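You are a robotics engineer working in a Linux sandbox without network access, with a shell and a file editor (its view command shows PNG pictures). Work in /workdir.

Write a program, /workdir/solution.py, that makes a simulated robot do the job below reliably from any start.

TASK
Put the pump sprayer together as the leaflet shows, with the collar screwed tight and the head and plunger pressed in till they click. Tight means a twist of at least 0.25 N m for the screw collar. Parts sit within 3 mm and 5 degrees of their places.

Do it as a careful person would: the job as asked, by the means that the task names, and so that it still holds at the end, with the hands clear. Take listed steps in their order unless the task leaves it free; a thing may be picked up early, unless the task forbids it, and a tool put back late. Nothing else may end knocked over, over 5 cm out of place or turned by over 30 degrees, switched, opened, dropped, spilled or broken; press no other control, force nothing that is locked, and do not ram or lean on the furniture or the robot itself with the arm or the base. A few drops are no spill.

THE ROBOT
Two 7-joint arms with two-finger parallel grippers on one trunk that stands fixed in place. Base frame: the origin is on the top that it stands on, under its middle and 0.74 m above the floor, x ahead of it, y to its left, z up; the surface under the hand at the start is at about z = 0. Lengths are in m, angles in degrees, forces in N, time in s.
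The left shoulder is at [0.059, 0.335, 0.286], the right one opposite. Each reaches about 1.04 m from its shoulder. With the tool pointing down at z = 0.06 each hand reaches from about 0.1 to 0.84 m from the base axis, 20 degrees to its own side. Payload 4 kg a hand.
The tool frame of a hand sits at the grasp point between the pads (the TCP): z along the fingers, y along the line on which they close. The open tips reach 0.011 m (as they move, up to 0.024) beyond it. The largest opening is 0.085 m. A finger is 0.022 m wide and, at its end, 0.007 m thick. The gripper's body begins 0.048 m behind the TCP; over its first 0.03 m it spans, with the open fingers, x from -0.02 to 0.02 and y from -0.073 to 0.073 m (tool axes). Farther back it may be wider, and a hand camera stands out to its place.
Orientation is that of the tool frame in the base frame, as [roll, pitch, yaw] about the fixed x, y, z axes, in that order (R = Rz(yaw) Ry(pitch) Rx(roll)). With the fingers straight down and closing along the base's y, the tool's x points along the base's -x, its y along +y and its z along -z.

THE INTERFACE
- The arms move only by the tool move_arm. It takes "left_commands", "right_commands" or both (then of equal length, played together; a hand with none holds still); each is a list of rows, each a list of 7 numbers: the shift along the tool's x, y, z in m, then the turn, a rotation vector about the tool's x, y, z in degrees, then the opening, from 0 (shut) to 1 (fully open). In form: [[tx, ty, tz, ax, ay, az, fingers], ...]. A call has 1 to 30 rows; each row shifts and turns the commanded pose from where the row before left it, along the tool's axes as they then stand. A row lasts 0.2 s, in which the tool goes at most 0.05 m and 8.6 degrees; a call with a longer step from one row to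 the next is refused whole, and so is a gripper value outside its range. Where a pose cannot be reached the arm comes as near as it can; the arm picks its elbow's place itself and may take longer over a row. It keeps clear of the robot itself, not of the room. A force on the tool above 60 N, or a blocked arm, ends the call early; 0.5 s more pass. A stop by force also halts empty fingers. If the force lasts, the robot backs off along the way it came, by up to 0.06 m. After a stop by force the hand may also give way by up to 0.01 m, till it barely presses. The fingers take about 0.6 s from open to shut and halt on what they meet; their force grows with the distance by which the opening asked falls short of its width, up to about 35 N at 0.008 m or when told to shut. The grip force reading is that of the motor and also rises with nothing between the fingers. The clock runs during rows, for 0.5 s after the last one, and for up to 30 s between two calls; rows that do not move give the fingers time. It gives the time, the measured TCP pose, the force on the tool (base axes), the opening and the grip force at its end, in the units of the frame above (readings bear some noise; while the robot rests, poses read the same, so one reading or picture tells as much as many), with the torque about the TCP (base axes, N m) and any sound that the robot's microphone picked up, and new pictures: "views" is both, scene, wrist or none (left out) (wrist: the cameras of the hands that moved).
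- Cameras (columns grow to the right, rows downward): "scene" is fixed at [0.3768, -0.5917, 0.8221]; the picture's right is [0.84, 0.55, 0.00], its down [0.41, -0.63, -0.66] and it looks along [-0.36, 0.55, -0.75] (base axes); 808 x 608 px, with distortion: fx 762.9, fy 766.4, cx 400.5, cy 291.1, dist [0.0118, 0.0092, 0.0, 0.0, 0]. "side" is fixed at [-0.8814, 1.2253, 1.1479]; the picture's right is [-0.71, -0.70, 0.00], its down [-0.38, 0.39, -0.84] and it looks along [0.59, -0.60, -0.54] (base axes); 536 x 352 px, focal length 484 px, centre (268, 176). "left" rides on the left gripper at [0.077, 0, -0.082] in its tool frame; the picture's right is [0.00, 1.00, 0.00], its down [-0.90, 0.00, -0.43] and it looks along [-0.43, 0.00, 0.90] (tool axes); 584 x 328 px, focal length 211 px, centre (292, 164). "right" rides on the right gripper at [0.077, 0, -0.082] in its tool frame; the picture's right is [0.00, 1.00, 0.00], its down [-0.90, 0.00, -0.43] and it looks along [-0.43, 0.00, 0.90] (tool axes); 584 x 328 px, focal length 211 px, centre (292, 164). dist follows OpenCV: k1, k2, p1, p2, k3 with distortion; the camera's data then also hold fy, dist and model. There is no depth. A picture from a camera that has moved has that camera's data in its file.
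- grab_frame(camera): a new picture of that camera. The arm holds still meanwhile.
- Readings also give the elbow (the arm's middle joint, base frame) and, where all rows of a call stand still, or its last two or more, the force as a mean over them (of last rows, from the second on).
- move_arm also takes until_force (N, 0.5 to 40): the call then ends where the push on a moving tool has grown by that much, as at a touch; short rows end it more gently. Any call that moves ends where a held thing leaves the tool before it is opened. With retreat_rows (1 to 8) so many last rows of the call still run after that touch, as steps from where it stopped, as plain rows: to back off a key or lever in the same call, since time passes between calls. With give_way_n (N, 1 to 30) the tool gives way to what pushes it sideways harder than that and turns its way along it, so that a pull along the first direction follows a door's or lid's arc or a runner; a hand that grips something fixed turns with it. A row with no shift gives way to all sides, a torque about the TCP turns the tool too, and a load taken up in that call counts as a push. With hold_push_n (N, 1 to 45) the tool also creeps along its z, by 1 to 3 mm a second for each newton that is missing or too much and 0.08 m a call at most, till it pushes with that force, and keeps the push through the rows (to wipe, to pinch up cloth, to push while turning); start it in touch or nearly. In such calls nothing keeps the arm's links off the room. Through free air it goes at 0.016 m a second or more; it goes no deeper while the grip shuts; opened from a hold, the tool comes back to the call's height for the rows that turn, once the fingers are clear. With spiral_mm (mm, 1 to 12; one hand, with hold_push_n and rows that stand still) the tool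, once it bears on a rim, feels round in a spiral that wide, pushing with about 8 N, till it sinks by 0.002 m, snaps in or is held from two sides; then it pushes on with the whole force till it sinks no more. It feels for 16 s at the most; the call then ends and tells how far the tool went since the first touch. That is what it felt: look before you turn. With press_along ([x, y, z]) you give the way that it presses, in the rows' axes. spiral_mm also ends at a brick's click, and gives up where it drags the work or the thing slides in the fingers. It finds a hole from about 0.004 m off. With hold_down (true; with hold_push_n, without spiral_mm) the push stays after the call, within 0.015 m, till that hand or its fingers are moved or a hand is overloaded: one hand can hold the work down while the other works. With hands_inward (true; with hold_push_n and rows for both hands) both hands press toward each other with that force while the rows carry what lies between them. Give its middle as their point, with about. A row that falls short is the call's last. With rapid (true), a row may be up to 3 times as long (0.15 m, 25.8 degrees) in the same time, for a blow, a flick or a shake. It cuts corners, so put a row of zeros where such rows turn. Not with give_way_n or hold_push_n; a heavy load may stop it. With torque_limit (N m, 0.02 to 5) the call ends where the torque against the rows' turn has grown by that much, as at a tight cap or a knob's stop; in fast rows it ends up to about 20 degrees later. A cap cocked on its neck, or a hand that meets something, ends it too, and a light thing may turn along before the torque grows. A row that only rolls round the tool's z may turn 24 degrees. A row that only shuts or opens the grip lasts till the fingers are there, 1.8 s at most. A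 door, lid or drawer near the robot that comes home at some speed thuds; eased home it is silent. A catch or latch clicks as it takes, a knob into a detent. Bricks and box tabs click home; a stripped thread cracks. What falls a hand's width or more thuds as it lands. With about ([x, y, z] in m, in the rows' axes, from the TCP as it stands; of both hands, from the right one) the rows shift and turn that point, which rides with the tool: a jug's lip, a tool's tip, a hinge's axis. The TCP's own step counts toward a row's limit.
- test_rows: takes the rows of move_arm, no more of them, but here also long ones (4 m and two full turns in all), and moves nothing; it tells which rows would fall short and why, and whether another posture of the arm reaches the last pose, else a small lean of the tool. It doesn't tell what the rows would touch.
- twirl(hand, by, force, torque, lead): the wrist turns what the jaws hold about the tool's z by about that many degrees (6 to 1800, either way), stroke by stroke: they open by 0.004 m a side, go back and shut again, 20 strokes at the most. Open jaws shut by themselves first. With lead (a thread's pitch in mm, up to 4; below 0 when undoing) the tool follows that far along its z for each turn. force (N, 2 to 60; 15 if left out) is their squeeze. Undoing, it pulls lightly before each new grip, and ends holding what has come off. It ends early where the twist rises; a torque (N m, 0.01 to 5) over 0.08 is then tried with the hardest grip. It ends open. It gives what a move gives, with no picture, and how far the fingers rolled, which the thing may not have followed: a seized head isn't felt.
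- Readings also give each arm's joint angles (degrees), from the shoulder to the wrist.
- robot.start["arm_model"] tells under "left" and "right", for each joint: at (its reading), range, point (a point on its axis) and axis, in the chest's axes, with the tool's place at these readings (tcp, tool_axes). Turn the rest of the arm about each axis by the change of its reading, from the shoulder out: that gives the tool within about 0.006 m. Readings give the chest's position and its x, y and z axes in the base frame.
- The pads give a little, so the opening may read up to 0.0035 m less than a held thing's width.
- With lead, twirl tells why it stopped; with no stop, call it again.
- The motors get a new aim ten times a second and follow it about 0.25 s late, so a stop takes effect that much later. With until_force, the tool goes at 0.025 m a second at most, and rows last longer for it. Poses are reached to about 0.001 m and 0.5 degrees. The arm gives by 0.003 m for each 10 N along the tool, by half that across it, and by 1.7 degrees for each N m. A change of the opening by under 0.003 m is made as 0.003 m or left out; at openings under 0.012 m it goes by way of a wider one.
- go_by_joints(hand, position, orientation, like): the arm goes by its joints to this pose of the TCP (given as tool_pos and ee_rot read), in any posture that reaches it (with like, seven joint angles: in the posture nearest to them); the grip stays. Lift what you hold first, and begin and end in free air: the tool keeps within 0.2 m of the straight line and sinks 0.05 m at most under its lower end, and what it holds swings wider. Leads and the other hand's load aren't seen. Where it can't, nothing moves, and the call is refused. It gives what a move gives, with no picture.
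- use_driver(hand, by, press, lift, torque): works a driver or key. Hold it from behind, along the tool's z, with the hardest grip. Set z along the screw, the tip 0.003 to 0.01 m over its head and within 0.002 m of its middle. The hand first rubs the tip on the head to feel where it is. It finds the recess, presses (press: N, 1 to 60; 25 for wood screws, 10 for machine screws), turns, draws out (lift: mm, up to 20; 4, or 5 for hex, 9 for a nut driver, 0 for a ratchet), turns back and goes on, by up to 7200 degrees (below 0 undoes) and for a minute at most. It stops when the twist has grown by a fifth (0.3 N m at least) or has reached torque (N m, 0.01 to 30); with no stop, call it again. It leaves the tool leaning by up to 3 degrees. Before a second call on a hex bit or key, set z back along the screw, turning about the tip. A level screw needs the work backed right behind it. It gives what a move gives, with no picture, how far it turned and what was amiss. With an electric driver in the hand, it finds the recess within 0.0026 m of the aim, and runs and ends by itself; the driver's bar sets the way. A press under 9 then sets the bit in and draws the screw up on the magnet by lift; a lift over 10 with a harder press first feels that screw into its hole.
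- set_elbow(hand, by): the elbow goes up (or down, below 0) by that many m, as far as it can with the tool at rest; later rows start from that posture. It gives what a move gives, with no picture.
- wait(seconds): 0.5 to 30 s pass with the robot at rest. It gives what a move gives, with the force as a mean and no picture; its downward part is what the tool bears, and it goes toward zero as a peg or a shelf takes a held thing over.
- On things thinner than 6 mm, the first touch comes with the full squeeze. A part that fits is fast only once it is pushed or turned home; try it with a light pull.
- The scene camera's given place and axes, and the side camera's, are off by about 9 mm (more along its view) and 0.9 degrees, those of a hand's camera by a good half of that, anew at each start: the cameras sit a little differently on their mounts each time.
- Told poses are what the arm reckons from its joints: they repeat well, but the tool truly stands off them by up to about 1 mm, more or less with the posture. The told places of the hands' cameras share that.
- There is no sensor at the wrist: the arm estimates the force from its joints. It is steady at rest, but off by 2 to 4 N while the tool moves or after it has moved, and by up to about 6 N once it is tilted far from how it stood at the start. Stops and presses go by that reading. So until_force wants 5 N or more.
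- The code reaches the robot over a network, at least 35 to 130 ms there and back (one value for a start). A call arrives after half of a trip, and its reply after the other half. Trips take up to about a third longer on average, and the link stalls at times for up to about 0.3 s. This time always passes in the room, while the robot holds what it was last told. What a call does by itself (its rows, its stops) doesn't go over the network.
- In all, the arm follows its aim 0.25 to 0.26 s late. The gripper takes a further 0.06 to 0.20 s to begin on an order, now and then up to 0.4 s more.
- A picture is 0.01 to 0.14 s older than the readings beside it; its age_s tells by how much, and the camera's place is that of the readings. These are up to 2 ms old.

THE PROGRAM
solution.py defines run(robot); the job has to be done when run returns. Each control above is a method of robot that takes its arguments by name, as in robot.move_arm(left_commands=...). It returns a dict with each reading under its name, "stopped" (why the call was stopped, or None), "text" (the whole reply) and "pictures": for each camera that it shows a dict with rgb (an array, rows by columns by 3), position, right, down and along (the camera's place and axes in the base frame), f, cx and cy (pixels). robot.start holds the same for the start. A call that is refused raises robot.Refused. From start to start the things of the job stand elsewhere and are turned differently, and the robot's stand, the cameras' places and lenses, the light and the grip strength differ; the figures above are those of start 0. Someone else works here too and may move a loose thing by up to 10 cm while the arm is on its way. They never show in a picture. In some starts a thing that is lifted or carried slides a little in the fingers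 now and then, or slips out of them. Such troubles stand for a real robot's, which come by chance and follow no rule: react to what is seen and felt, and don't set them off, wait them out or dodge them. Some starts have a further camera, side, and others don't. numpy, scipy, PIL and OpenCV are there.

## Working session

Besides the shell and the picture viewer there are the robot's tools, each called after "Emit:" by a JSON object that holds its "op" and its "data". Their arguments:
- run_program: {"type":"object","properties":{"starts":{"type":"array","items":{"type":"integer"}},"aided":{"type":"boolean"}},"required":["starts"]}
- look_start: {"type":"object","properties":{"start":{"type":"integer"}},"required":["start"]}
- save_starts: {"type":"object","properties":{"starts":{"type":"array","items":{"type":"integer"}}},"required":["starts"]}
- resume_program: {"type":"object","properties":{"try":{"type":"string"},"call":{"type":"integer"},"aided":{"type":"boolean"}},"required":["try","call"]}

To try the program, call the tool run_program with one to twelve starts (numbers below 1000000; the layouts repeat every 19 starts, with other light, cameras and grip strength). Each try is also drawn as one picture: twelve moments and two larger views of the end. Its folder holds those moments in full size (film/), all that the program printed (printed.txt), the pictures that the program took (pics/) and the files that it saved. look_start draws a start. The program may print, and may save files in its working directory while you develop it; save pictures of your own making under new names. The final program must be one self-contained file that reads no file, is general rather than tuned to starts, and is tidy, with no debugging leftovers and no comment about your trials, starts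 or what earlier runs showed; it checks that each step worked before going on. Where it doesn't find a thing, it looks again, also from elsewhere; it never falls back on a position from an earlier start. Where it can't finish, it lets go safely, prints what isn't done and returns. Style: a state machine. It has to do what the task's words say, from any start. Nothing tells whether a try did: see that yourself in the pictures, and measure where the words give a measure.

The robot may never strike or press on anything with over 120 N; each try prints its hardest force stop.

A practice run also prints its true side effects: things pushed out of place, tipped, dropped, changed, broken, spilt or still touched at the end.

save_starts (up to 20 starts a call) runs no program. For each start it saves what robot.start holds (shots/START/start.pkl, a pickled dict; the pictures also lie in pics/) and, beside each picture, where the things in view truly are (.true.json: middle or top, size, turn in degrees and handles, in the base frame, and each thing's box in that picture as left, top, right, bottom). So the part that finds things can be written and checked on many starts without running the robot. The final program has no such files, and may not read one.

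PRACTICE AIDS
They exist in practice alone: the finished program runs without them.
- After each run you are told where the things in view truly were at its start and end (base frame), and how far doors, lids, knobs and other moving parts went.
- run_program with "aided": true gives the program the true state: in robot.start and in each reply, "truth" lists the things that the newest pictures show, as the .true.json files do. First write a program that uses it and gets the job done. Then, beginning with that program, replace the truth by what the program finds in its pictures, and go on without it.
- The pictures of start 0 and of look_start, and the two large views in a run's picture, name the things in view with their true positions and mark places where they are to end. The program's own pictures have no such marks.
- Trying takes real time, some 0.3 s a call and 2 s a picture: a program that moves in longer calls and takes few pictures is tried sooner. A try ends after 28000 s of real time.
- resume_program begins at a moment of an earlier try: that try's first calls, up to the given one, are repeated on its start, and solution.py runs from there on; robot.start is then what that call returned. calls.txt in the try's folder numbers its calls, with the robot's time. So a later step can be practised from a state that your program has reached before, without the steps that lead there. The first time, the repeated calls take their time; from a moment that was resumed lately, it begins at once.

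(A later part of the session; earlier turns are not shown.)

```bash
cd /workdir && ls && ls dev dev/p runs && cat dev/p/10_geometry.py dev/p/15_parts.py
```

```text
dev
pics
rect_leaf.py
runs
shots
solution.py
start0
v
dev:
base.py
cal1.py
e1.py
e2.py
e3.py
e4.py
e5.py
e6.py
e7.py
e8.py
e9.py
geo1.py
kin.py
logger.py
mont.py
offline.py
p
pic.py
show.py
t1.py
t_plan.py
t_route.py
truth.py

dev/p:
10_geometry.py
15_parts.py
20_arm.py
30_plan.py

runs:
002_start1
003_start10
004_start10
005_start10
006_start10
007_start10
008_start10
009_start10
009_start14
009_start5
010_start10
010_start5
011_start0
011_start11
011_start3
011_start8
012_start0
012_start1
012_start11
012_start12
012_start13
012_start2
012_start3
012_start4
012_start6
012_start7
012_start8
012_start9
013_start10
014_start10
015_start10
015_start29
015_start48
015_start67
"""Assembles the pump sprayer: seal, barrel, screw collar, head and plunger, in the leaflet's order.

Lengths are in metres, angles in degrees and poses are 4 x 4 matrices in the base frame.
A part's frame sits in the middle of its top face, with z up along its axis.
"""
import heapq
import itertools
import math
from dataclasses import dataclass

import cv2
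import numpy as np
from scipy.optimize import least_squares
from scipy.spatial.transform import Rotation


class Setback(Exception):
    """A step did not work out; the state machine decides what to try next."""


# ---------------------------------------------------------------- geometry

UP = np.array([0.0, 0.0, 1.0])


def frame(position=(0, 0, 0), axes=None):
    pose = np.eye(4)
    pose[:3, 3] = position
    if axes is not None:
        pose[:3, :3] = axes
    return pose


def shift(x=0.0, y=0.0, z=0.0):
    return frame((x, y, z))


def turn(axis, degrees):
    return frame(axes=Rotation.from_euler(axis, degrees, degrees=True).as_matrix())


def raised(pose, height):
    return shift(z=height) @ pose


def pointing_down(position, heading, lean=0.0):
    """A tool pose with the fingers down and the camera standing out toward the heading."""
    return frame(position) @ turn("z", heading) @ turn("x", 180) @ turn("y", lean)


def moved(pose, points):
    return np.asarray(points) @ pose[:3, :3].T + pose[:3, 3]


def bearing(vector):
    return math.degrees(math.atan2(vector[1], vector[0]))


def wrapped(angle, period=360.0):
    return (angle + period / 2) % period - period / 2


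def unit(vectors):
    return vectors / np.linalg.norm(vectors, axis=-1, keepdims=True)


def tilt(pose):
    return math.degrees(math.acos(np.clip(pose[2, 2], -1, 1)))


def gap(a, b):
    """The level distance between two poses."""
    return float(np.linalg.norm(a[:2, 3] - b[:2, 3]))


class Solids:
    """Boxes with rounded edges; a rod is such a box without width."""

    def __init__(self):
        self.poses, self.halves, self.radii = [], [], []

    def box(self, pose, low, high, radius=0.0):
        low, high = np.array(low, float), np.array(high, float)
        self.poses.append(pose @ frame((low + high) / 2))
        self.halves.append((high - low) / 2)
        self.radii.append(radius)

    def rod(self, start, end, radius):
        along = np.subtract(end, start)
        axes = Rotation.align_vectors([along], [UP])[0].as_matrix()
        self.box(frame(start, axes), (0, 0, 0), (0, 0, np.linalg.norm(along)), radius)

    def distance(self, points):
        poses = np.array(self.poses)
        local = (points[None] - poses[:, None, :3, 3]) @ poses[:, :3, :3]
        beyond = np.abs(local) - np.array(self.halves)[:, None]
        each = np.linalg.norm(np.maximum(beyond, 0), axis=2) + np.minimum(beyond.max(2), 0)
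        return (each - np.array(self.radii)[:, None]).min(0)


class Chain:
    """The kinematics of one arm, from the robot's own description (joint angles in radians)."""

    def __init__(self, model, chest):
        self.rest = np.radians(model["at"])
        self.limits = np.radians(model["range"])
        self.points = moved(chest, model["point"])
        self.axes = unit(np.array(model["axis"])) @ chest[:3, :3].T
        tool_axes = Rotation.from_matrix(np.array(model["tool_axes"]).T).as_matrix()
        self.tool = chest @ frame(model["tcp"], tool_axes)
        self.cross = np.cross(np.eye(3)[None], self.axes[:, None])
        self.shoulder = self.points[1]

    def forward(self, joints):
        """The tool's pose, and a point on each joint's axis with that axis."""
        angles = (joints - self.rest)[:, None, None]
        turns = np.eye(3) + np.sin(angles) * self.cross + (1 - np.cos(angles)) * self.cross @ self.cross
        spin, offset = np.eye(3), np.zeros(3)
        points, axes = np.empty((7, 3)), np.empty((7, 3))
        for i in range(7):
            points[i], axes[i] = spin @ self.points[i] + offset, spin @ self.axes[i]
            spin = spin @ turns[i]
            offset = points[i] - spin @ self.points[i]
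        return frame(offset, spin) @ self.tool, points, axes

    def solve(self, goal, seed):
        """Joint angles for a pose, with the upper arm's roll as in the seed; None if out of reach."""
        joints = np.array(seed, float)
        for _ in range(50):
            pose, points, axes = self.forward(joints)
            twist = cv2.Rodrigues(goal[:3, :3] @ pose[:3, :3].T)[0].ravel()
            error = np.r_[goal[:3, 3] - pose[:3, 3], 0.3 * twist, 0.1 * (seed[2] - joints[2])]
            if np.abs(error).max() < 2e-4:
                joints = wrapped(joints, 2 * np.pi)
                spare = np.minimum(joints - self.limits[:, 0], self.limits[:, 1] - joints)
                straight = joints[3] < math.radians(15)
                return None if straight or spare.min() < math.radians(3) else joints
            slope = np.vstack([np.cross(axes, pose[:3, 3] - points).T, 0.3 * axes.T, 0.1 * np.eye(7)[2]])
            step = np.linalg.solve(slope.T @ slope + 1e-5 * np.eye(7), slope.T @ error)
            joints += step * min(1.0, 0.4 / np.abs(step).max())
        return None

    def posture(self, goal):
        """The plain elbow-up posture for a pose, or None."""
        wrist = moved(goal, (0, 0, -WRIST_TO_TOOL))
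        swing = math.radians(bearing(wrist - self.shoulder)) * np.sign(self.axes[0, 2])
        seed = np.array([swing, 0.4, 0.0, 1.6, 0.0, 1.1, 0.0])
        seed[6] = math.radians(wrapped(bearing(self.forward(seed)[0][:3, 0]) - bearing(goal[:3, 0])))
        return self.solve(goal, seed)


# ---------------------------------------------------------------- the hand's shape

WRIST_TO_TOOL = 0.309
FULL_OPENING = 0.085


def fingertip(width):
    """How far the fingertips reach beyond the tool point at this opening."""
    return math.sqrt(0.057 ** 2 - (width / 2 - 0.005) ** 2) - 0.0326


def finger_balls(width):
    """The fingers as rows of x, y, z and radius in the tool frame."""
    return np.array([(x, side * (width / 2 + 0.006), fingertip(width) - back, 0.0075)
                     for side in (-1, 1) for x in (-0.005, 0.005) for back in (0.0075, 0.019, 0.031)])


def hand_balls(width):
    """The rest of the hand: linkage, palm, wrist and camera."""
    balls = [(0, 0, -back, 0.042) for back in (0.115, 0.145, 0.175, 0.205, 0.24, 0.275)]
    balls += [(0.083, 0, -0.094, 0.023), (0.055, 0, -0.112, 0.016)]
    balls += [(-0.044, 0, -0.09, 0.022), (-0.044, 0, -0.11, 0.022)]
    for side in (-1, 1):
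        balls += [(0, side * (width / 2 + 0.02), fingertip(width) - 0.05, 0.018),
                  (0, side * 0.053, -0.055, 0.02), (0, side * 0.053, -0.078, 0.02),
                  (0, side * 0.015, -0.072, 0.028), (0.06, side * 0.028, -0.153, 0.026)]
    return np.array(balls)


def link_balls(points):
    """The upper arm and the forearm, given the points on the joints' axes."""
    shoulder, elbow, wrist = points[1], points[3], points[5]
    balls = [(*(shoulder + (elbow - shoulder) * s), 0.05) for s in np.linspace(0.3, 0.9, 5)]
    balls += [(*(elbow + (wrist - elbow) * s), 0.048) for s in np.linspace(0.2, 0.8, 4)]
    return np.array(balls + [(*elbow, 0.07), (*wrist, 0.06)])


def clearance(solids, poses, balls):
    """The least distance between the solids and balls that ride on a pose, or on each of many poses."""
    centres = balls[:, :3] @ np.swapaxes(poses[..., :3, :3], -1, -2) + poses[..., None, :3, 3]
    return (solids.distance(centres.reshape(-1, 3)).reshape(centres.shape[:-1]) - balls[:, 3]).min(-1)


# ---------------------------------------------------------------- the parts

@dataclass(frozen=True)
class Part:
    name: str
    width: float        # across the place where the fingers take it
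    hold: float         # how far that place lies below the top face
    bite: float         # how far the fingertips reach past it
    squeeze: float      # the opening asked for while it is held
    balls: tuple        # its shape, as rows of x, y, z and radius
    stored: float       # the height of the top face where it waits
    lift: float         # how far it has to rise to come free
    gates: tuple        # heights of the top face over the neck at which an edge has to find a hole
    seat: float         # the height of the top face over the neck when it is in place
    push: float = 0.0   # the force that makes it click home, if it is a push fit
    headings: tuple = tuple(range(0, 360, 5))


SEAL = Part("seal", width=0.040, hold=0.003, bite=0.005, squeeze=0.0, stored=0.012, lift=0.04,
            gates=(0.012,), seat=0.004, balls=((0, 0, -0.012, 0.02),))
BARREL = Part("barrel", width=0.024, hold=0.016, bite=0.012, squeeze=0.0, stored=0.170, lift=0.135,
              gates=(0.160, 0.106), seat=0.044,
              balls=((0, 0, -0.012, 0.013), (0, 0, -0.038, 0.02), (0, 0, -0.065, 0.013), (0, 0, -0.09, 0.013),
                     (0, 0, -0.12, 0.008), (0, 0, -0.148, 0.008)))
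COLLAR = Part("collar", width=0.052, hold=0.009, bite=0.008, squeeze=0.0, stored=0.022, lift=0.04,
              gates=(0.066, 0.047, 0.030), seat=0.021, balls=((0, 0, -0.018, 0.028),))
HEAD = Part("head", width=0.038, hold=0.012, bite=0.011, squeeze=0.0, stored=0.040, lift=0.05,
            gates=(0.075,), seat=0.044, push=30.0, headings=(0, 180),
            balls=((0, 0, -0.018, 0.021), (-0.035, 0, -0.013, 0.014), (-0.06, 0, -0.013, 0.014),
                   (-0.083, 0, -0.013, 0.014), (0.035, 0, -0.013, 0.01), (0.06, 0, -0.013, 0.01),
                   (0.086, 0, -0.013, 0.01)))
PLUNGER = Part("plunger", width=0.034, hold=0.009, bite=0.009, squeeze=0.0, stored=0.158, lift=0.11,
               gates=(0.162,), seat=0.072, push=25.0,
               balls=((0, 0, -0.016, 0.018), (0, 0, -0.05, 0.011), (0, 0, -0.08, 0.011), (0, 0, -0.108, 0.011)))
STEPS = (SEAL, BARREL, COLLAR, HEAD, PLUNGER)

NECK_HEIGHT = 0.129
COLLAR_TIGHT = 0.012    # the collar's top over the neck once it is screwed down
THREAD_PITCH = 3.0      # mm
TIGHTENING = 0.4        # N m


def grasp_on(part, heading, lean):
    """The tool's pose in the part's frame."""
    depth = part.hold - 0.005 * abs(math.sin(math.radians(lean)))
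    return pointing_down((0, 0, -depth), heading, lean) @ shift(z=part.bite - fingertip(part.width))
```

```bash
cd /workdir && cat dev/p/20_arm.py dev/p/30_plan.py
```

```text
# ---------------------------------------------------------------- moving the arms

class Link:
    """The robot's controls and its latest readings."""

    def __init__(self, robot):
        self.robot = robot
        self.readings = robot.start

    def call(self, control, **arguments):
        try:
            reply = getattr(self.robot, control)(**arguments)
        except self.robot.Refused as refusal:
            raise Setback(f"{control} was refused: {refusal}") from refusal
        if "left_tool_pos" in reply:
            self.readings = reply
        return reply


class Arm:
    """One arm with its gripper: readings and plain moves."""

    def __init__(self, link, side):
        start = link.readings
        self.link, self.side = link, side
        self.chain = Chain(start["arm_model"][side], frame(start["chest position"], np.array(start["chest axes"]).T))
        self.opening = FULL_OPENING
        outward = np.sign(self.chain.shoulder[1])
        self.rest = pointing_down((0.3, 0.6 * outward, 0.38), 45 * outward)

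    def reading(self, name):
        return self.link.readings[f"{self.side}_{name}"]

    @property
    def pose(self):
        return frame(self.reading("tool_pos"), Rotation.from_euler("xyz", self.reading("ee_rot"), degrees=True).as_matrix())

    @property
    def joints(self):
        return np.radians(self.reading("joint angles"))

    @property
    def width(self):
        return self.reading("gripper_width")

    def rows(self, start, goal, step=0.04):
        way = goal[:3, 3] - start[:3, 3]
        spin = Rotation.from_matrix(start[:3, :3].T @ goal[:3, :3]).as_rotvec()
        count = max(1, math.ceil(np.linalg.norm(way) / step), math.ceil(math.degrees(np.linalg.norm(spin)) / 8))
        axes = [start[:3, :3] @ Rotation.from_rotvec(spin * i / count).as_matrix() for i in range(count)]
        return [[*(a.T @ way / count), *np.degrees(spin / count)] for a in axes]

    def commands(self, rows):
        fingers = min(1.0, self.opening / FULL_OPENING)
        return {f"{self.side}_commands": [[*map(float, row), fingers] for row in rows]}

    def move(self, rows, **options):
        for first in range(0, len(rows), 30):
            reply = self.link.call("move_arm", **self.commands(rows[first:first + 30]), **options)
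            if any("out of reach" in key for key in reply):
                raise Setback(f"the {self.side} arm fell short")
            if reply["stopped"]:
                break
        return reply

    def line(self, goal, step=0.04, **options):
        return self.move(self.rows(self.pose, goal, step), **options)

    def pause(self, rows=1, **options):
        return self.move([[0] * 6] * rows, **options)

    def set_opening(self, width):
        self.opening = width
        return self.pause(2)

    def can_follow(self, poses):
        poses = [self.pose, *poses]
        rows = [row for a, b in zip(poses, poses[1:]) for row in self.rows(a, b)]
        return not any("fall short" in key for key in self.link.call("test_rows", **self.commands(rows[:30])))

    def swing(self, goal, joints):
        angles = Rotation.from_matrix(goal[:3, :3]).as_euler("xyz", degrees=True)
        return self.link.call("go_by_joints", hand=self.side, position=goal[:3, 3].tolist(),
                              orientation=angles.tolist(), like=np.degrees(joints).tolist())


# ---------------------------------------------------------------- planning

class Table:
    """Where things are, as far as they have been seen."""

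    def __init__(self):
        self.parts = {}
        self.bottle = self.rack = self.board = self.leaflet = None

    def solids(self, without=None):
        solids = Solids()
        solids.box(frame(), (-1, -1, -0.1), (1, 1, 0))
        solids.box(frame(), (0.68, -1, 0), (1, 1, 1))
        if self.bottle is not None:
            solids.box(self.bottle, (-0.07, -0.07, -NECK_HEIGHT), (0.07, 0.07, -0.12))
            solids.box(self.bottle, (-0.056, -0.056, -NECK_HEIGHT), (0.056, 0.056, -0.1))
            solids.box(self.bottle, (0, 0, -0.1), (0, 0, -0.057), 0.046)
            solids.box(self.bottle, (0, 0, -0.03), (0, 0, -0.018), 0.02)
        if self.rack is not None:
            solids.box(self.rack, (-0.046, -0.033, 0), (0.102, 0.033, 0.13))
        if self.board is not None:
            solids.box(self.board, (-0.093, -0.03, 0), (0.034, 0.03, 0.009))
        if self.leaflet is not None:
            solids.box(self.leaflet @ turn("y", 30), (0, -0.22, 0), (0.1, 0.22, 0.32))
        for part, pose in self.parts.items():
            if part is not without:
                for *centre, radius in part.balls:
                    solids.box(pose, centre, centre, radius)
        return solids


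class Space:
    """The room that one arm has to move in."""

    def __init__(self, arm, other_arm, other_joints, table, without=None):
        self.arm = arm
        self.things = table.solids(without)
        self.things.box(frame(), (-0.09, -0.03, 0), (0.067, 0.03, 0.102))
        self.body = Solids()
        self.body.rod((0, 0, 0), (0, 0, 0.03), 0.047)
        self.body.rod((0.005, 0, 0.1), (-0.27, 0, 1.0), 0.018)
        for each in (arm, other_arm):
            self.body.rod(each.chain.shoulder * (1, 1, 0), each.chain.shoulder, 0.05)
        points = other_arm.chain.forward(other_joints)[1]
        for joint in (1, 3):
            self.body.rod(points[joint], points[joint + 2], 0.055)

    def spare(self, poses, width, joints=None, load=None, caution=0.0):
        """The least room left, beyond the safety margins, with the tool at a pose or at each of many."""
        fingers, hand = finger_balls(width), hand_balls(width)
        if load is not None:
            hand = np.r_[hand, load]
        spare = np.min([clearance(self.things, raised(poses, 0.01), fingers) - 0.001 - 2 * caution,
                        clearance(self.things, poses, hand) - 0.005 - caution,
                        clearance(self.body, poses, np.r_[fingers, hand]) - 0.011], axis=0)
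        if joints is not None:
            links = link_balls(self.arm.chain.forward(joints)[1])
            spare = min(spare, *(clearance(solids, frame(), links) - 0.01 for solids in (self.things, self.body)))
        return spare

    def reach(self, pose, width, rise):
        """The postures at a pose and straight above it, with the least room on the way; None if out of reach."""
        postures = [self.arm.chain.posture(pose)]
        poses = [raised(pose, height) for height in np.linspace(0, rise, 4)]
        for each in poses[1:]:
            if postures[-1] is not None:
                postures.append(self.arm.chain.solve(each, postures[-1]))
        if postures[-1] is None:
            return None
        return postures, min(self.spare(each, width, joints) for each, joints in zip(poses, postures))

    def free_between(self, start, end, width, load):
        steps = max(2, math.ceil(math.degrees(np.abs(end - start)[:6].max()) / 2),
                    math.ceil(math.degrees(abs(end[6] - start[6])) / 8))
        return all(self.spare(self.arm.chain.forward(joints)[0], width, joints, load, caution=0.012) > 0
                   for joints in np.linspace(start, end, steps))

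    def gateways(self, pose, joints, width, load):
        """Poses near this one that a straight move reaches, as (distance, pose, posture)."""
        inward = unit((np.array([0.25, 0.0, 0.0]) - pose[:3, 3]) * (1, 1, 0) + (1e-6, 0, 0))
        found = [(0.0, pose, joints)]
        for direction in (UP, -pose[:3, 2], unit(UP + inward)):
            posture = joints
            for distance in np.arange(0.02, 0.31, 0.02):
                gate = frame(direction * distance) @ pose
                posture = self.arm.chain.solve(gate, posture)
                if posture is None or (direction is not UP and self.spare(gate, width, posture, load) < 0):
                    break
                if round(distance * 100) % 6 == 4:
                    found.append((distance + 0.05 * (direction is not UP), gate, posture))
        return found

    def route(self, joints, goal, width, load):
        """A straight move out, a swing of the joints and a straight move in; None if there is none."""
        posture = self.arm.chain.posture(goal)
        if posture is None:
            return None
        exits = self.gateways(self.arm.chain.forward(joints)[0], joints, width, load)
        entries = self.gateways(goal, posture, width, load)
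        for out, into in sorted(itertools.product(exits, entries), key=lambda pair: pair[0][0] + pair[1][0]):
            if self.free_between(out[2], into[2], width, load):
                return out, into
        return None


def strain(postures):
    """A cost for postures close to the limits of the elbow and the wrist."""
    angles = np.degrees(postures)
    return (max(0, angles[:, 3].max() - 137) / 8 + max(0, 50 - angles[:, 3].min()) / 20
            + max(0, np.abs(angles[:, 6]).max() - 120) / 100)


def crowding(spare):
    return math.inf if spare < 0 else 200 * max(0.0, 0.012 - spare)


def travel(space, goal, load=None, detour=True):
    """Takes the tool to a pose in free air, clear of everything known."""
    arm = space.arm
    route = space.route(arm.joints, goal, arm.width, load)
    if route is None:
        if not detour:
            raise Setback(f"the {arm.side} arm has no free way")
        middle = np.array([0.25, 0.0, 0.38])
        travel(space, pointing_down(middle, bearing(middle - arm.chain.shoulder)), load, detour=False)
        return travel(space, goal, load, detour=False)
    (way_out, exit_pose, _), (way_in, entry_pose, posture) = route
    if way_out:
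        check_free(arm.line(exit_pose))
    check_free(arm.swing(entry_pose, posture))
    if way_in:
        check_free(arm.line(goal, step=0.03))


def check_free(reply):
    if reply["stopped"]:
        raise Setback(f"a move was cut short: {reply['stopped']}")
    return reply


LOOK_HEIGHT = 0.06


def opening_for(part):
    return part.width + 0.022


def best_placing(space, part, grasp, target, wrist):
    """How to turn a held part about the bottle's axis, as (cost, turned target); None if there is no way."""
    options = []
    for spin in range(0, 360, 20) if part is not HEAD else (0,):
        turned = target @ turn("z", spin)
        way = space.reach(raised(turned, part.seat) @ grasp, opening_for(part),
                          max(part.gates[0] - part.seat + 0.02, LOOK_HEIGHT))
        if way:
            postures, spare = way
            options.append((strain(postures) + crowding(spare) + abs(postures[-1][6] - wrist) / 10, turned))
    best = min(options, key=lambda option: option[0], default=None)
    return best if best and best[0] < math.inf else None


def grasps(spaces, part, place, target, busy_arm):
    """Ways to take a part and bring it to the bottle, as (space, grasp), the easiest first."""
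    angles = list(itertools.product(part.headings, range(-35, 36, 5)))
    candidates = np.array([grasp_on(part, heading, lean) for heading, lean in angles])
    opening, queue = opening_for(part), []
    for number, space in enumerate(spaces):
        spares = np.minimum(space.spare(place @ candidates, opening), space.spare(raised(place, 0.03) @ candidates, opening))
        for index, (_, lean) in enumerate(angles):
            awkward = abs(lean) / 10 + 0.3 * (lean != 0) + 0.2 * (lean < 0) + 0.5 * (space.arm is not busy_arm)
            if spares[index] >= 0:
                queue.append((awkward + crowding(spares[index]), number, index, awkward, None))
    heapq.heapify(queue)
    while queue:
        _, number, index, awkward, wrist = heapq.heappop(queue)
        space, grasp = spaces[number], candidates[index]
        if wrist is not None:
            if best_placing(space, part, grasp, target, wrist):
                yield space, grasp
        elif way := space.reach(place @ grasp, opening, max(part.lift, LOOK_HEIGHT)):
            postures, spare = way
            if spare >= 0:
                cost = awkward + crowding(spare) + strain(postures) + abs(postures[0][6]) / 20
                heapq.heappush(queue, (cost, number, index, awkward, postures[-1][6]))
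```

```bash
cd /workdir && cat dev/truth.py dev/logger.py dev/e8.py dev/offline.py dev/show.py dev/pic.py
```

```text
NAMES={'seal':'neck seal','barrel':'pump barrel','collar':'screw collar','head':'sprayer head','plunger':'pump plunger','bottle':'sprayer bottle','leaflet':'sprayer leaflet'}
def true_pose(t,name):
    c=np.array(t['centre']);top=t['foot_top_z'][1]
    if name=='leaflet': return frame(c*(1,1,0))@turn('z',t['yaw']+90)@shift(x=-0.094)
    p=frame((c[0],c[1],top))
    if name in('head','bottle'): p=p@turn('z',t['yaw']+180)
    if name=='head': p=p@shift(x=-0.002)
    return p
def true_table(things):
    T=Table();g={t['name']:t for t in things}
    for p in STEPS:
        if NAMES[p.name] in g:T.parts[p]=true_pose(g[NAMES[p.name]],p.name)
    T.bottle=true_pose(g[NAMES['bottle']],'bottle');T.leaflet=true_pose(g[NAMES['leaflet']],'leaflet')
    a,b=T.parts[PLUNGER][:3,3],T.parts[BARREL][:3,3];T.rack=frame(a*(1,1,0))@turn('z',bearing(b-a));T.board=raised(T.parts[HEAD],-0.04)
    return T
import pickle, traceback
LOG=[]
def pack(r):
    r={k:v for k,v in r.items() if k not in('text',)}
    if r.get('pictures'): r['pictures']={k:{**{a:b for a,b in p.items() if a!='rgb'},'png':cv2.imencode('.png',p['rgb'])[1].tobytes()} for k,p in r['pictures'].items()}
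    return r
class Spy:
    def __init__(s,robot): s._r=robot;s.start=robot.start;s.Refused=robot.Refused;s.tag='';s.truth={t['name']:t for t in robot.start.get('truth') or []}
    def __getattr__(s,n):
        def f(**kw):
            try:r=getattr(s._r,n)(**kw)
            except s.Refused as e: LOG.append((s.tag,n,kw,{'refused':str(e)}));raise
            LOG.append((s.tag,n,kw,pack(r)))
            if n!='test_rows':s.truth.update({t['name']:t for t in r.get('truth') or []})
            return r
        return f
def logged(robot,fn):
    spy=Spy(robot)
    try: fn(spy)
    finally: pickle.dump((pack(robot.start),LOG),open('log.pkl','wb'))
class Job:
    def __init__(s,robot):
        s.r=robot;s.link=Link(robot);s.arms=[Arm(s.link,h) for h in('left','right')];s.busy=None;s.cal=set();s.table=Table()
    def tag(s,t): s.r.tag=t
    def other(s,a): return s.arms[1-s.arms.index(a)]
    def space(s,a,without=None,parked=False):
        o=s.other(a);return Space(a,o,o.chain.posture(o.rest) if parked else o.joints,s.table,without)
    def true(s,name): return true_pose(s.r.truth[NAMES[name]],name)
    def look(s,a,t):
        old=s.r.tag;s.tag(t);r=a.pause(views='wrist');s.tag(old);return r
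    def use(s,a):
        if s.busy is a:return
        s.tag('park');travel(s.space(s.other(a)),s.other(a).rest);s.busy=a
        if a in s.cal:return
        s.cal.add(a);s.tag('cal')
        if s.table.bottle is None:
            travel(s.space(a),pointing_down((0.22,0,0.36),0));s.look(a,'overview');s.table=true_table(s.r.truth.values())
        b=s.table.bottle[:3,3];h0=bearing(b-a.chain.shoulder)
        travel(s.space(a),pointing_down((b[0],b[1],0.32),h0-120));s.look(a,'cal')
        for z,spins in((0.32,(-1,-1)),(0.2,(0,1,1))):
            for k in spins:
                if k:a.move([[0,0,0,0,0,20*k]]*6)
                else:a.line(raised(a.pose,z-a.pose[2,3]))
                s.look(a,'cal')
    def step(s,p):
        n=p.name
        while True:
            s.tag(n+':approach');place=s.table.parts[p]
            sp,g=next(grasps([s.space(a,p,True) for a in s.arms],p,place,s.table.bottle,s.busy))
            a=sp.arm
            if a is not s.busy:s.use(a);continue
            a.set_opening(opening_for(p));travel(s.space(a),raised(place@g,LOOK_HEIGHT));s.look(a,n+':hover')
            new=s.true(n);s.table.parts[p]=new
            if gap(new,place)>0.004:print(n,'moved',place[:3,3].round(3),new[:3,3].round(3));continue
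            goal=new@g;print(n,a.side,'h%.0f l%.0f'%(bearing(goal[:3,0]),math.degrees(math.asin(goal[2,0]))),'ok' if a.can_follow([goal,raised(goal,p.lift)]) else 'SHORT',end=' ')
            s.tag(n+':take');a.line(raised(goal,p.hold+p.bite+0.008),step=0.02);check_free(a.line(goal,step=0.005,until_force=10));s.look(a,n+':last')
            if gap(new,s.true(n))<0.003:break
            a.line(raised(a.pose,LOOK_HEIGHT));s.look(a,n+':gone');s.table.parts[p]=s.true(n);print('MOVED late',new[:3,3].round(3),s.true(n)[:3,3].round(3))
        err=(np.linalg.inv(goal)@a.pose)[:3,3]
        a.set_opening(p.squeeze);grip=np.linalg.inv(a.pose)@new;grip[1,3]=0;s.look(a,n+':gripped');print('w',a.width,end=' ')
        s.tag(n+':lift');r=a.line(raised(a.pose,p.lift),step=0.015);check_free(r);s.look(a,n+':lifted')
        g=np.linalg.inv(grip);s.tag(n+':carry');sp=s.space(a,p)
        target=best_placing(sp,p,g,s.table.bottle,a.joints[6])[1]
        load=np.c_[moved(grip,np.array(p.balls)[:,:3]),np.array(p.balls)[:,3]]
        travel(sp,raised(target,p.gates[0]+0.025)@g,load);s.look(a,n+':above')
        t=s.r.truth[NAMES[n]];exp=moved(a.pose@grip,(0,0,-t['size'][2]/2));print('inhand',((np.array(t['centre'])-exp)*1e3).round(0),t['tilt'],end=' ')
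        if np.linalg.norm(np.array(t['centre'])-exp)>0.03:raise Setback('lost')
        target[:2,3]=s.true('barrel' if STEPS.index(p)>1 else 'bottle')[:2,3]
        s.tag(n+':fit');at=lambda h:raised(target,h)@g
        a.line(at(p.gates[0]+0.012),step=0.007)
        for h in[x+0.004 for x in p.gates]+[p.seat-0.004]:
            r=a.line(at(h),step=0.005,until_force=7)
            if r['stopped']:break
        depth=lambda:(a.pose@grip)[2,3]-NECK_HEIGHT-p.seat
        print('stop %.1f'%(depth()*1e3),r.get('heard',''),end=' ')
        if min(abs(depth()+p.seat-x) for x in p.gates)<0.003:
            r=a.pause(3,hold_push_n=p.push or 8,spiral_mm=4,press_along=(-a.pose[2,:3]).tolist());print('SPIRAL %.1f'%(depth()*1e3),r['stopped'],r.get('heard',''),end=' ')
        if p.push:
            for i in range(4):
                if r.get('heard'):break
                r=a.pause(8,hold_push_n=p.push,press_along=(-a.pose[2,:3]).tolist());print('push %.1f'%(depth()*1e3),r.get('heard',''),end=' ')
        s.look(a,n+':fitted');s.tag(n+':release');a.set_opening(opening_for(p));a.line(raised(a.pose,LOOK_HEIGHT),step=0.02);s.look(a,n+':inspect')
        t=s.r.truth[NAMES[n]];print(t['centre'],t['foot_top_z'][1],t['tilt']);s.table.parts[p]=s.true(n)
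        if p is COLLAR:
            s.tag('tighten');c=s.true(n);g=grasp_on(p,bearing(c[:3,3]-a.chain.shoulder),0)
            travel(s.space(a,p),raised(c@g,LOOK_HEIGHT));s.look(a,'collar:again');a.line(raised(c@g,0.025),step=0.02);check_free(a.line(c@g,step=0.005,until_force=10))
            for i in range(3):
                r=s.link.call('twirl',hand=a.side,by=1500,force=25,torque=TIGHTENING,lead=THREAD_PITCH);print('twirl',r.get('fingers rolled'),r['stopped'],r[a.side+'_tool_pos'])
                if r['stopped'] and 'twist' in r['stopped']:break
            a.set_opening(opening_for(p));a.line(raised(a.pose,LOOK_HEIGHT),step=0.02);s.look(a,'collar:tight');s.table.parts[p]=s.true(n)
            t=s.r.truth[NAMES[n]];print(t['centre'],t['foot_top_z'][1],t['tilt'])
    def run(s):
        for a in s.arms:a.line(raised(a.pose,max(0,0.38-a.pose[2,3])))
        s.use(s.arms[1])
        for p in STEPS:s.step(p)
        s.tag('end');travel(s.space(s.busy),s.busy.rest)
def run(robot):
    def go(r):
        try:Job(r).run()
        except (Setback,StopIteration) as e:print('\nFAILED',r.tag,repr(e))
    logged(robot,go)
import glob,pickle,json,time,sys
for f in sorted(glob.glob('/workdir/dev/p/[1-4]*.py'))+['/workdir/dev/truth.py']:exec(open(f).read())
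np.set_printoptions(precision=4,suppress=True,linewidth=200)
def layout(s):
    st=pickle.load(open(f'/workdir/shots/{s}/start.pkl','rb'))
    th={t['name']:t for f in glob.glob(f'/workdir/shots/{s}/pics/*.true.json') for t in json.load(open(f))['things']}
    class R_: start=st
    link=Link(R_);return true_table(th.values()),[Arm(link,h) for h in('left','right')]
"""show.py RUN [tag-substring] [part] : print the log"""
import pickle,sys,numpy as np
st,log=pickle.load(open(f'/workdir/runs/{sys.argv[1]}/log.pkl','rb'))
pats=sys.argv[2].split(',') if len(sys.argv)>2 else [''];parts=sys.argv[3].split(',') if len(sys.argv)>3 else []
for i,(t,n,kw,r) in enumerate(log):
    if not any(p in t for p in pats):continue
    h='left' if 'left_commands' in kw or kw.get('hand')=='left' else 'right'
    o={k:v for k,v in kw.items() if k in('until_force','hold_push_n','spiral_mm','by')}
    ex={k:v for k,v in r.items() if not k.startswith(('left_','right_','chest','pictures','time','truth')) and 'allow' not in k and v is not None}
    ex={k:(str(v)[:70]) for k,v in ex.items() if not k.startswith(('stopped in','stopped ('))}
    if h+'_tool_pos' not in r: print(i+1,t,n,ex);continue
    tr=[(x['centre'],x['tilt']) for x in r.get('truth') or [] if any(p in x['name'] for p in parts)]
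    print(i+1,f"{r['time']:.0f}s",t,n[:4],h[0],*o.values(),r[h+'_tool_pos'],r[h+'_force'],'w',r[h+'_gripper_width'],r[h+'_grip_force'],ex or '',*tr)
"""pic.py RUN[,RUN] tags cols scale [x0 x1 y0 y1]"""
import pickle,sys,numpy as np,cv2
sys.path.insert(0,'/workdir/dev');from mont import mont
ims=[]
for run in sys.argv[1].split(','):
  st,log=pickle.load(open(f'/workdir/runs/{run}/log.pkl','rb'))
  for i,(t,n,kw,r) in enumerate(log):
    if any(p in t or p==str(i+1) for p in sys.argv[2].split(',')):
        for k,p in (r.get('pictures') or {}).items():
            im=cv2.imdecode(np.frombuffer(p['png'],np.uint8),1)[...,::-1]
            if len(sys.argv)>5:x0,x1,y0,y1=map(int,sys.argv[5:9]);im=im[y0:y1,x0:x1]
            k=float(sys.argv[4]);im=cv2.resize(im,None,fx=k,fy=k,interpolation=cv2.INTER_CUBIC if k>=1 else cv2.INTER_AREA)
            cv2.putText(im,f"s{run.split('start')[1]} {i+1} {t}",(3,13),0,0.45,(0,255,255),1,cv2.LINE_AA);ims.append(im)
mont(ims,'/workdir/v/a.png',int(sys.argv[3]))
```

View /workdir/start0/pics/000_scene.png

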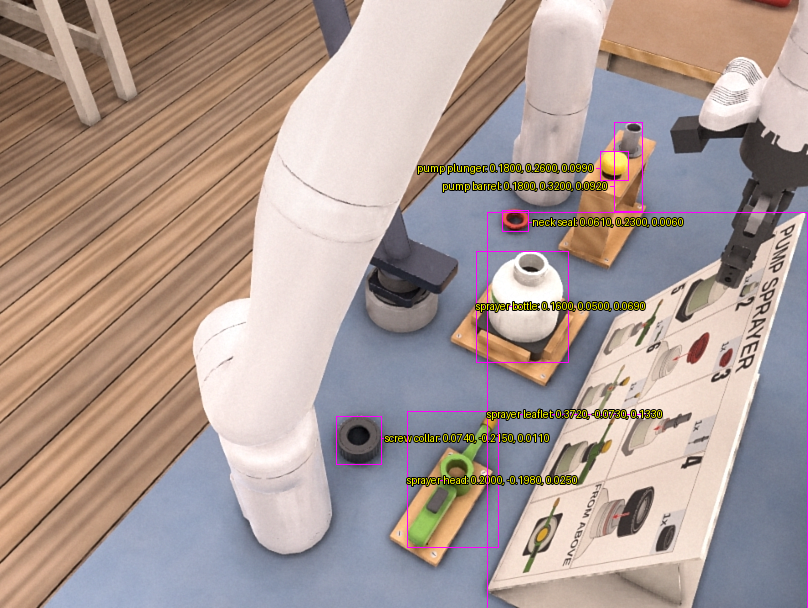

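```bash
cd /workdir && cat dev/mont.py && python dev/pic.py 012_start0,012_start1,012_start2,012_start3,012_start4,012_start6,012_start7,012_start8,012_start9,012_start11,012_start12,012_start13 overview 3 1 && python dev/show.py 012_start1 "" | head -40
```

```text
import sys,cv2,numpy as np,os
def mont(files,out,cols=3,scale=1.0):
    ims=[]
    for f in files:
        im=cv2.imread(f) if isinstance(f,str) else f
        im=cv2.resize(im,None,fx=scale,fy=scale,interpolation=cv2.INTER_CUBIC if scale>=1 else cv2.INTER_AREA)
        if isinstance(f,str): cv2.putText(im,os.path.basename(f)[:-4],(4,16),0,0.55,(0,255,255),2)
        ims.append(im)
    H=max(i.shape[0] for i in ims);W=max(i.shape[1] for i in ims)
    ims=[cv2.copyMakeBorder(i,0,H-i.shape[0]+2,0,W-i.shape[1]+2,0) for i in ims]
    while len(ims)%cols: ims.append(np.zeros_like(ims[0]))
    cv2.imwrite(out,np.vstack([np.hstack(ims[i:i+cols]) for i in range(0,len(ims),cols)]))
if __name__=='__main__':
    mont(sys.argv[4:],sys.argv[1],int(sys.argv[2]),float(sys.argv[3]))
1 1s  move l [0.3416, 0.1578, 0.4001] [0.1, 0.0, 0.0] w 0.0853 0.1 
2 2s  move r [0.3551, -0.1241, 0.3836] [0.0, 0.0, 0.1] w 0.0853 0.1 
3 10s park go_b l [0.2995, 0.6004, 0.3802] [-0.4, 0.0, -0.1] w 0.0853 0.0 
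4 21s cal go_b r [0.2203, -0.0002, 0.3601] [-1.0, -1.1, -0.6] w 0.0853 0.1 
5 22s overview move r [0.2203, -0.0003, 0.3601] [-1.0, -1.1, -0.7] w 0.0853 0.0 
6 25s cal go_b r [0.2103, 0.0001, 0.3196] [0.6, -1.0, 0.3] w 0.0853 0.0 
7 26s cal move r [0.2104, 0.0002, 0.3198] [0.6, -1.0, 0.4] w 0.0853 0.0 
8 28s cal move r [0.2114, -0.0002, 0.3204] [-1.4, 0.2, -1.0] w 0.0853 0.1 
9 29s cal move r [0.2106, 0.0, 0.3199] [-1.7, 0.4, -1.1] w 0.0853 0.1 
10 32s cal move r [0.2101, 0.0001, 0.3197] [-2.7, -0.2, -0.3] w 0.0853 0.0 
11 32s cal move r [0.2101, 0.0001, 0.3197] [-2.7, -0.3, -0.4] w 0.0853 0.0 
12 34s cal move r [0.2105, -0.0002, 0.2005] [-1.1, 1.0, 0.3] w 0.0853 0.1 
13 34s cal move r [0.2105, -0.0001, 0.2006] [-1.2, 1.0, 0.1] w 0.0853 0.0 
14 36s cal move r [0.21, 0.0004, 0.2004] [-3.0, -0.9, -0.8] w 0.0853 0.1 
15 37s cal move r [0.2102, 0.0001, 0.2003] [-3.1, -0.9, -0.7] w 0.0853 0.0 
16 39s cal move r [0.2098, 0.0005, 0.2] [-2.3, -2.5, 0.6] w 0.0853 0.1 
17 40s cal move r [0.2104, 0.0005, 0.2008] [-1.8, -1.9, 0.0] w 0.0853 0.0 
18 42s seal:approach move r [0.2104, 0.0005, 0.2008] [-1.8, -1.9, 0.1] w 0.0626 0.0 
19 46s seal:approach go_b r [0.0951, 0.1876, 0.1259] [0.5, -0.8, 1.3] w 0.0619 0.1 
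20 47s seal:approach move r [0.095, 0.188, 0.0866] [-2.1, -0.3, 0.6] w 0.0619 0.0 
21 48s seal:hover move r [0.0949, 0.188, 0.087] [-2.1, -0.3, 0.4] w 0.0626 0.1 
22 seal:approach test_rows {'every row is in reach': ''}
23 49s seal:take move r [0.0949, 0.1883, 0.0423] [-2.4, -1.7, 0.0] w 0.0626 0.1 
24 50s seal:take move r 10 [0.0949, 0.1881, 0.0257] [-3.0, 0.3, 0.2] w 0.0619 0.0 
25 51s seal:last move r [0.0949, 0.1882, 0.0259] [-3.0, 0.3, 0.2] w 0.0619 0.1 
26 53s seal:take move r [0.0948, 0.1888, 0.0269] [-3.5, 0.3, 1.6] w 0.018 25.6 
27 54s seal:gripped move r [0.0948, 0.1888, 0.0269] [-3.5, 0.3, 1.6] w 0.018 26.3 
28 55s seal:lift move r [0.0948, 0.1876, 0.066] [-0.1, -0.7, 1.0] w 0.018 25.5 
29 56s seal:lifted move r [0.0948, 0.1879, 0.066] [-0.1, -0.8, 0.9] w 0.018 25.7 
30 58s seal:carry go_b r [0.211, -0.0005, 0.2212] [-0.9, -0.3, 1.0] w 0.018 26.0 
31 59s seal:carry move r [0.2098, 0.0002, 0.1806] [-1.0, -0.6, 0.1] w 0.018 25.9 
32 60s seal:above move r [0.2098, 0.0002, 0.1805] [-1.0, -0.6, -0.2] w 0.018 25.5 
33 61s seal:fit move r [0.2109, 0.0006, 0.1679] [-2.4, -0.9, 1.5] w 0.018 25.6 
34 62s seal:fit move r 7 [0.2098, -0.0004, 0.1593] [-1.8, -0.4, -0.5] w 0.018 25.6 
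35 64s seal:fit move r 7 [0.2103, 0.0004, 0.1533] [-2.7, -0.6, 1.9] w 0.018 26.1 {'stopped': 'stopped in row 4 (right hand): the force on the tool changed by as muc'}
36 81s seal:fit move r 8 4 [0.2087, -0.0023, 0.1531] [3.2, -3.0, 6.9] w 0.018 25.6 {'the right tool went since the first touch': '[-0.0016, -0.0025, 0.0001]'}
37 81s seal:fitted move r [0.2085, -0.0022, 0.1532] [3.3, -3.5, 6.8] w 0.018 25.4 
38 83s seal:release move r [0.2087, -0.0021, 0.1532] [-0.4, -1.0, -0.3] w 0.0619 0.1 
39 85s seal:release move r [0.2061, -0.0021, 0.2096] [-1.3, -0.6, -0.7] w 0.0619 0.0 
40 85s seal:inspect move r [0.2061, -0.0021, 0.2095] [-1.2, -0.6, -0.3] w 0.0619 0.0 
```

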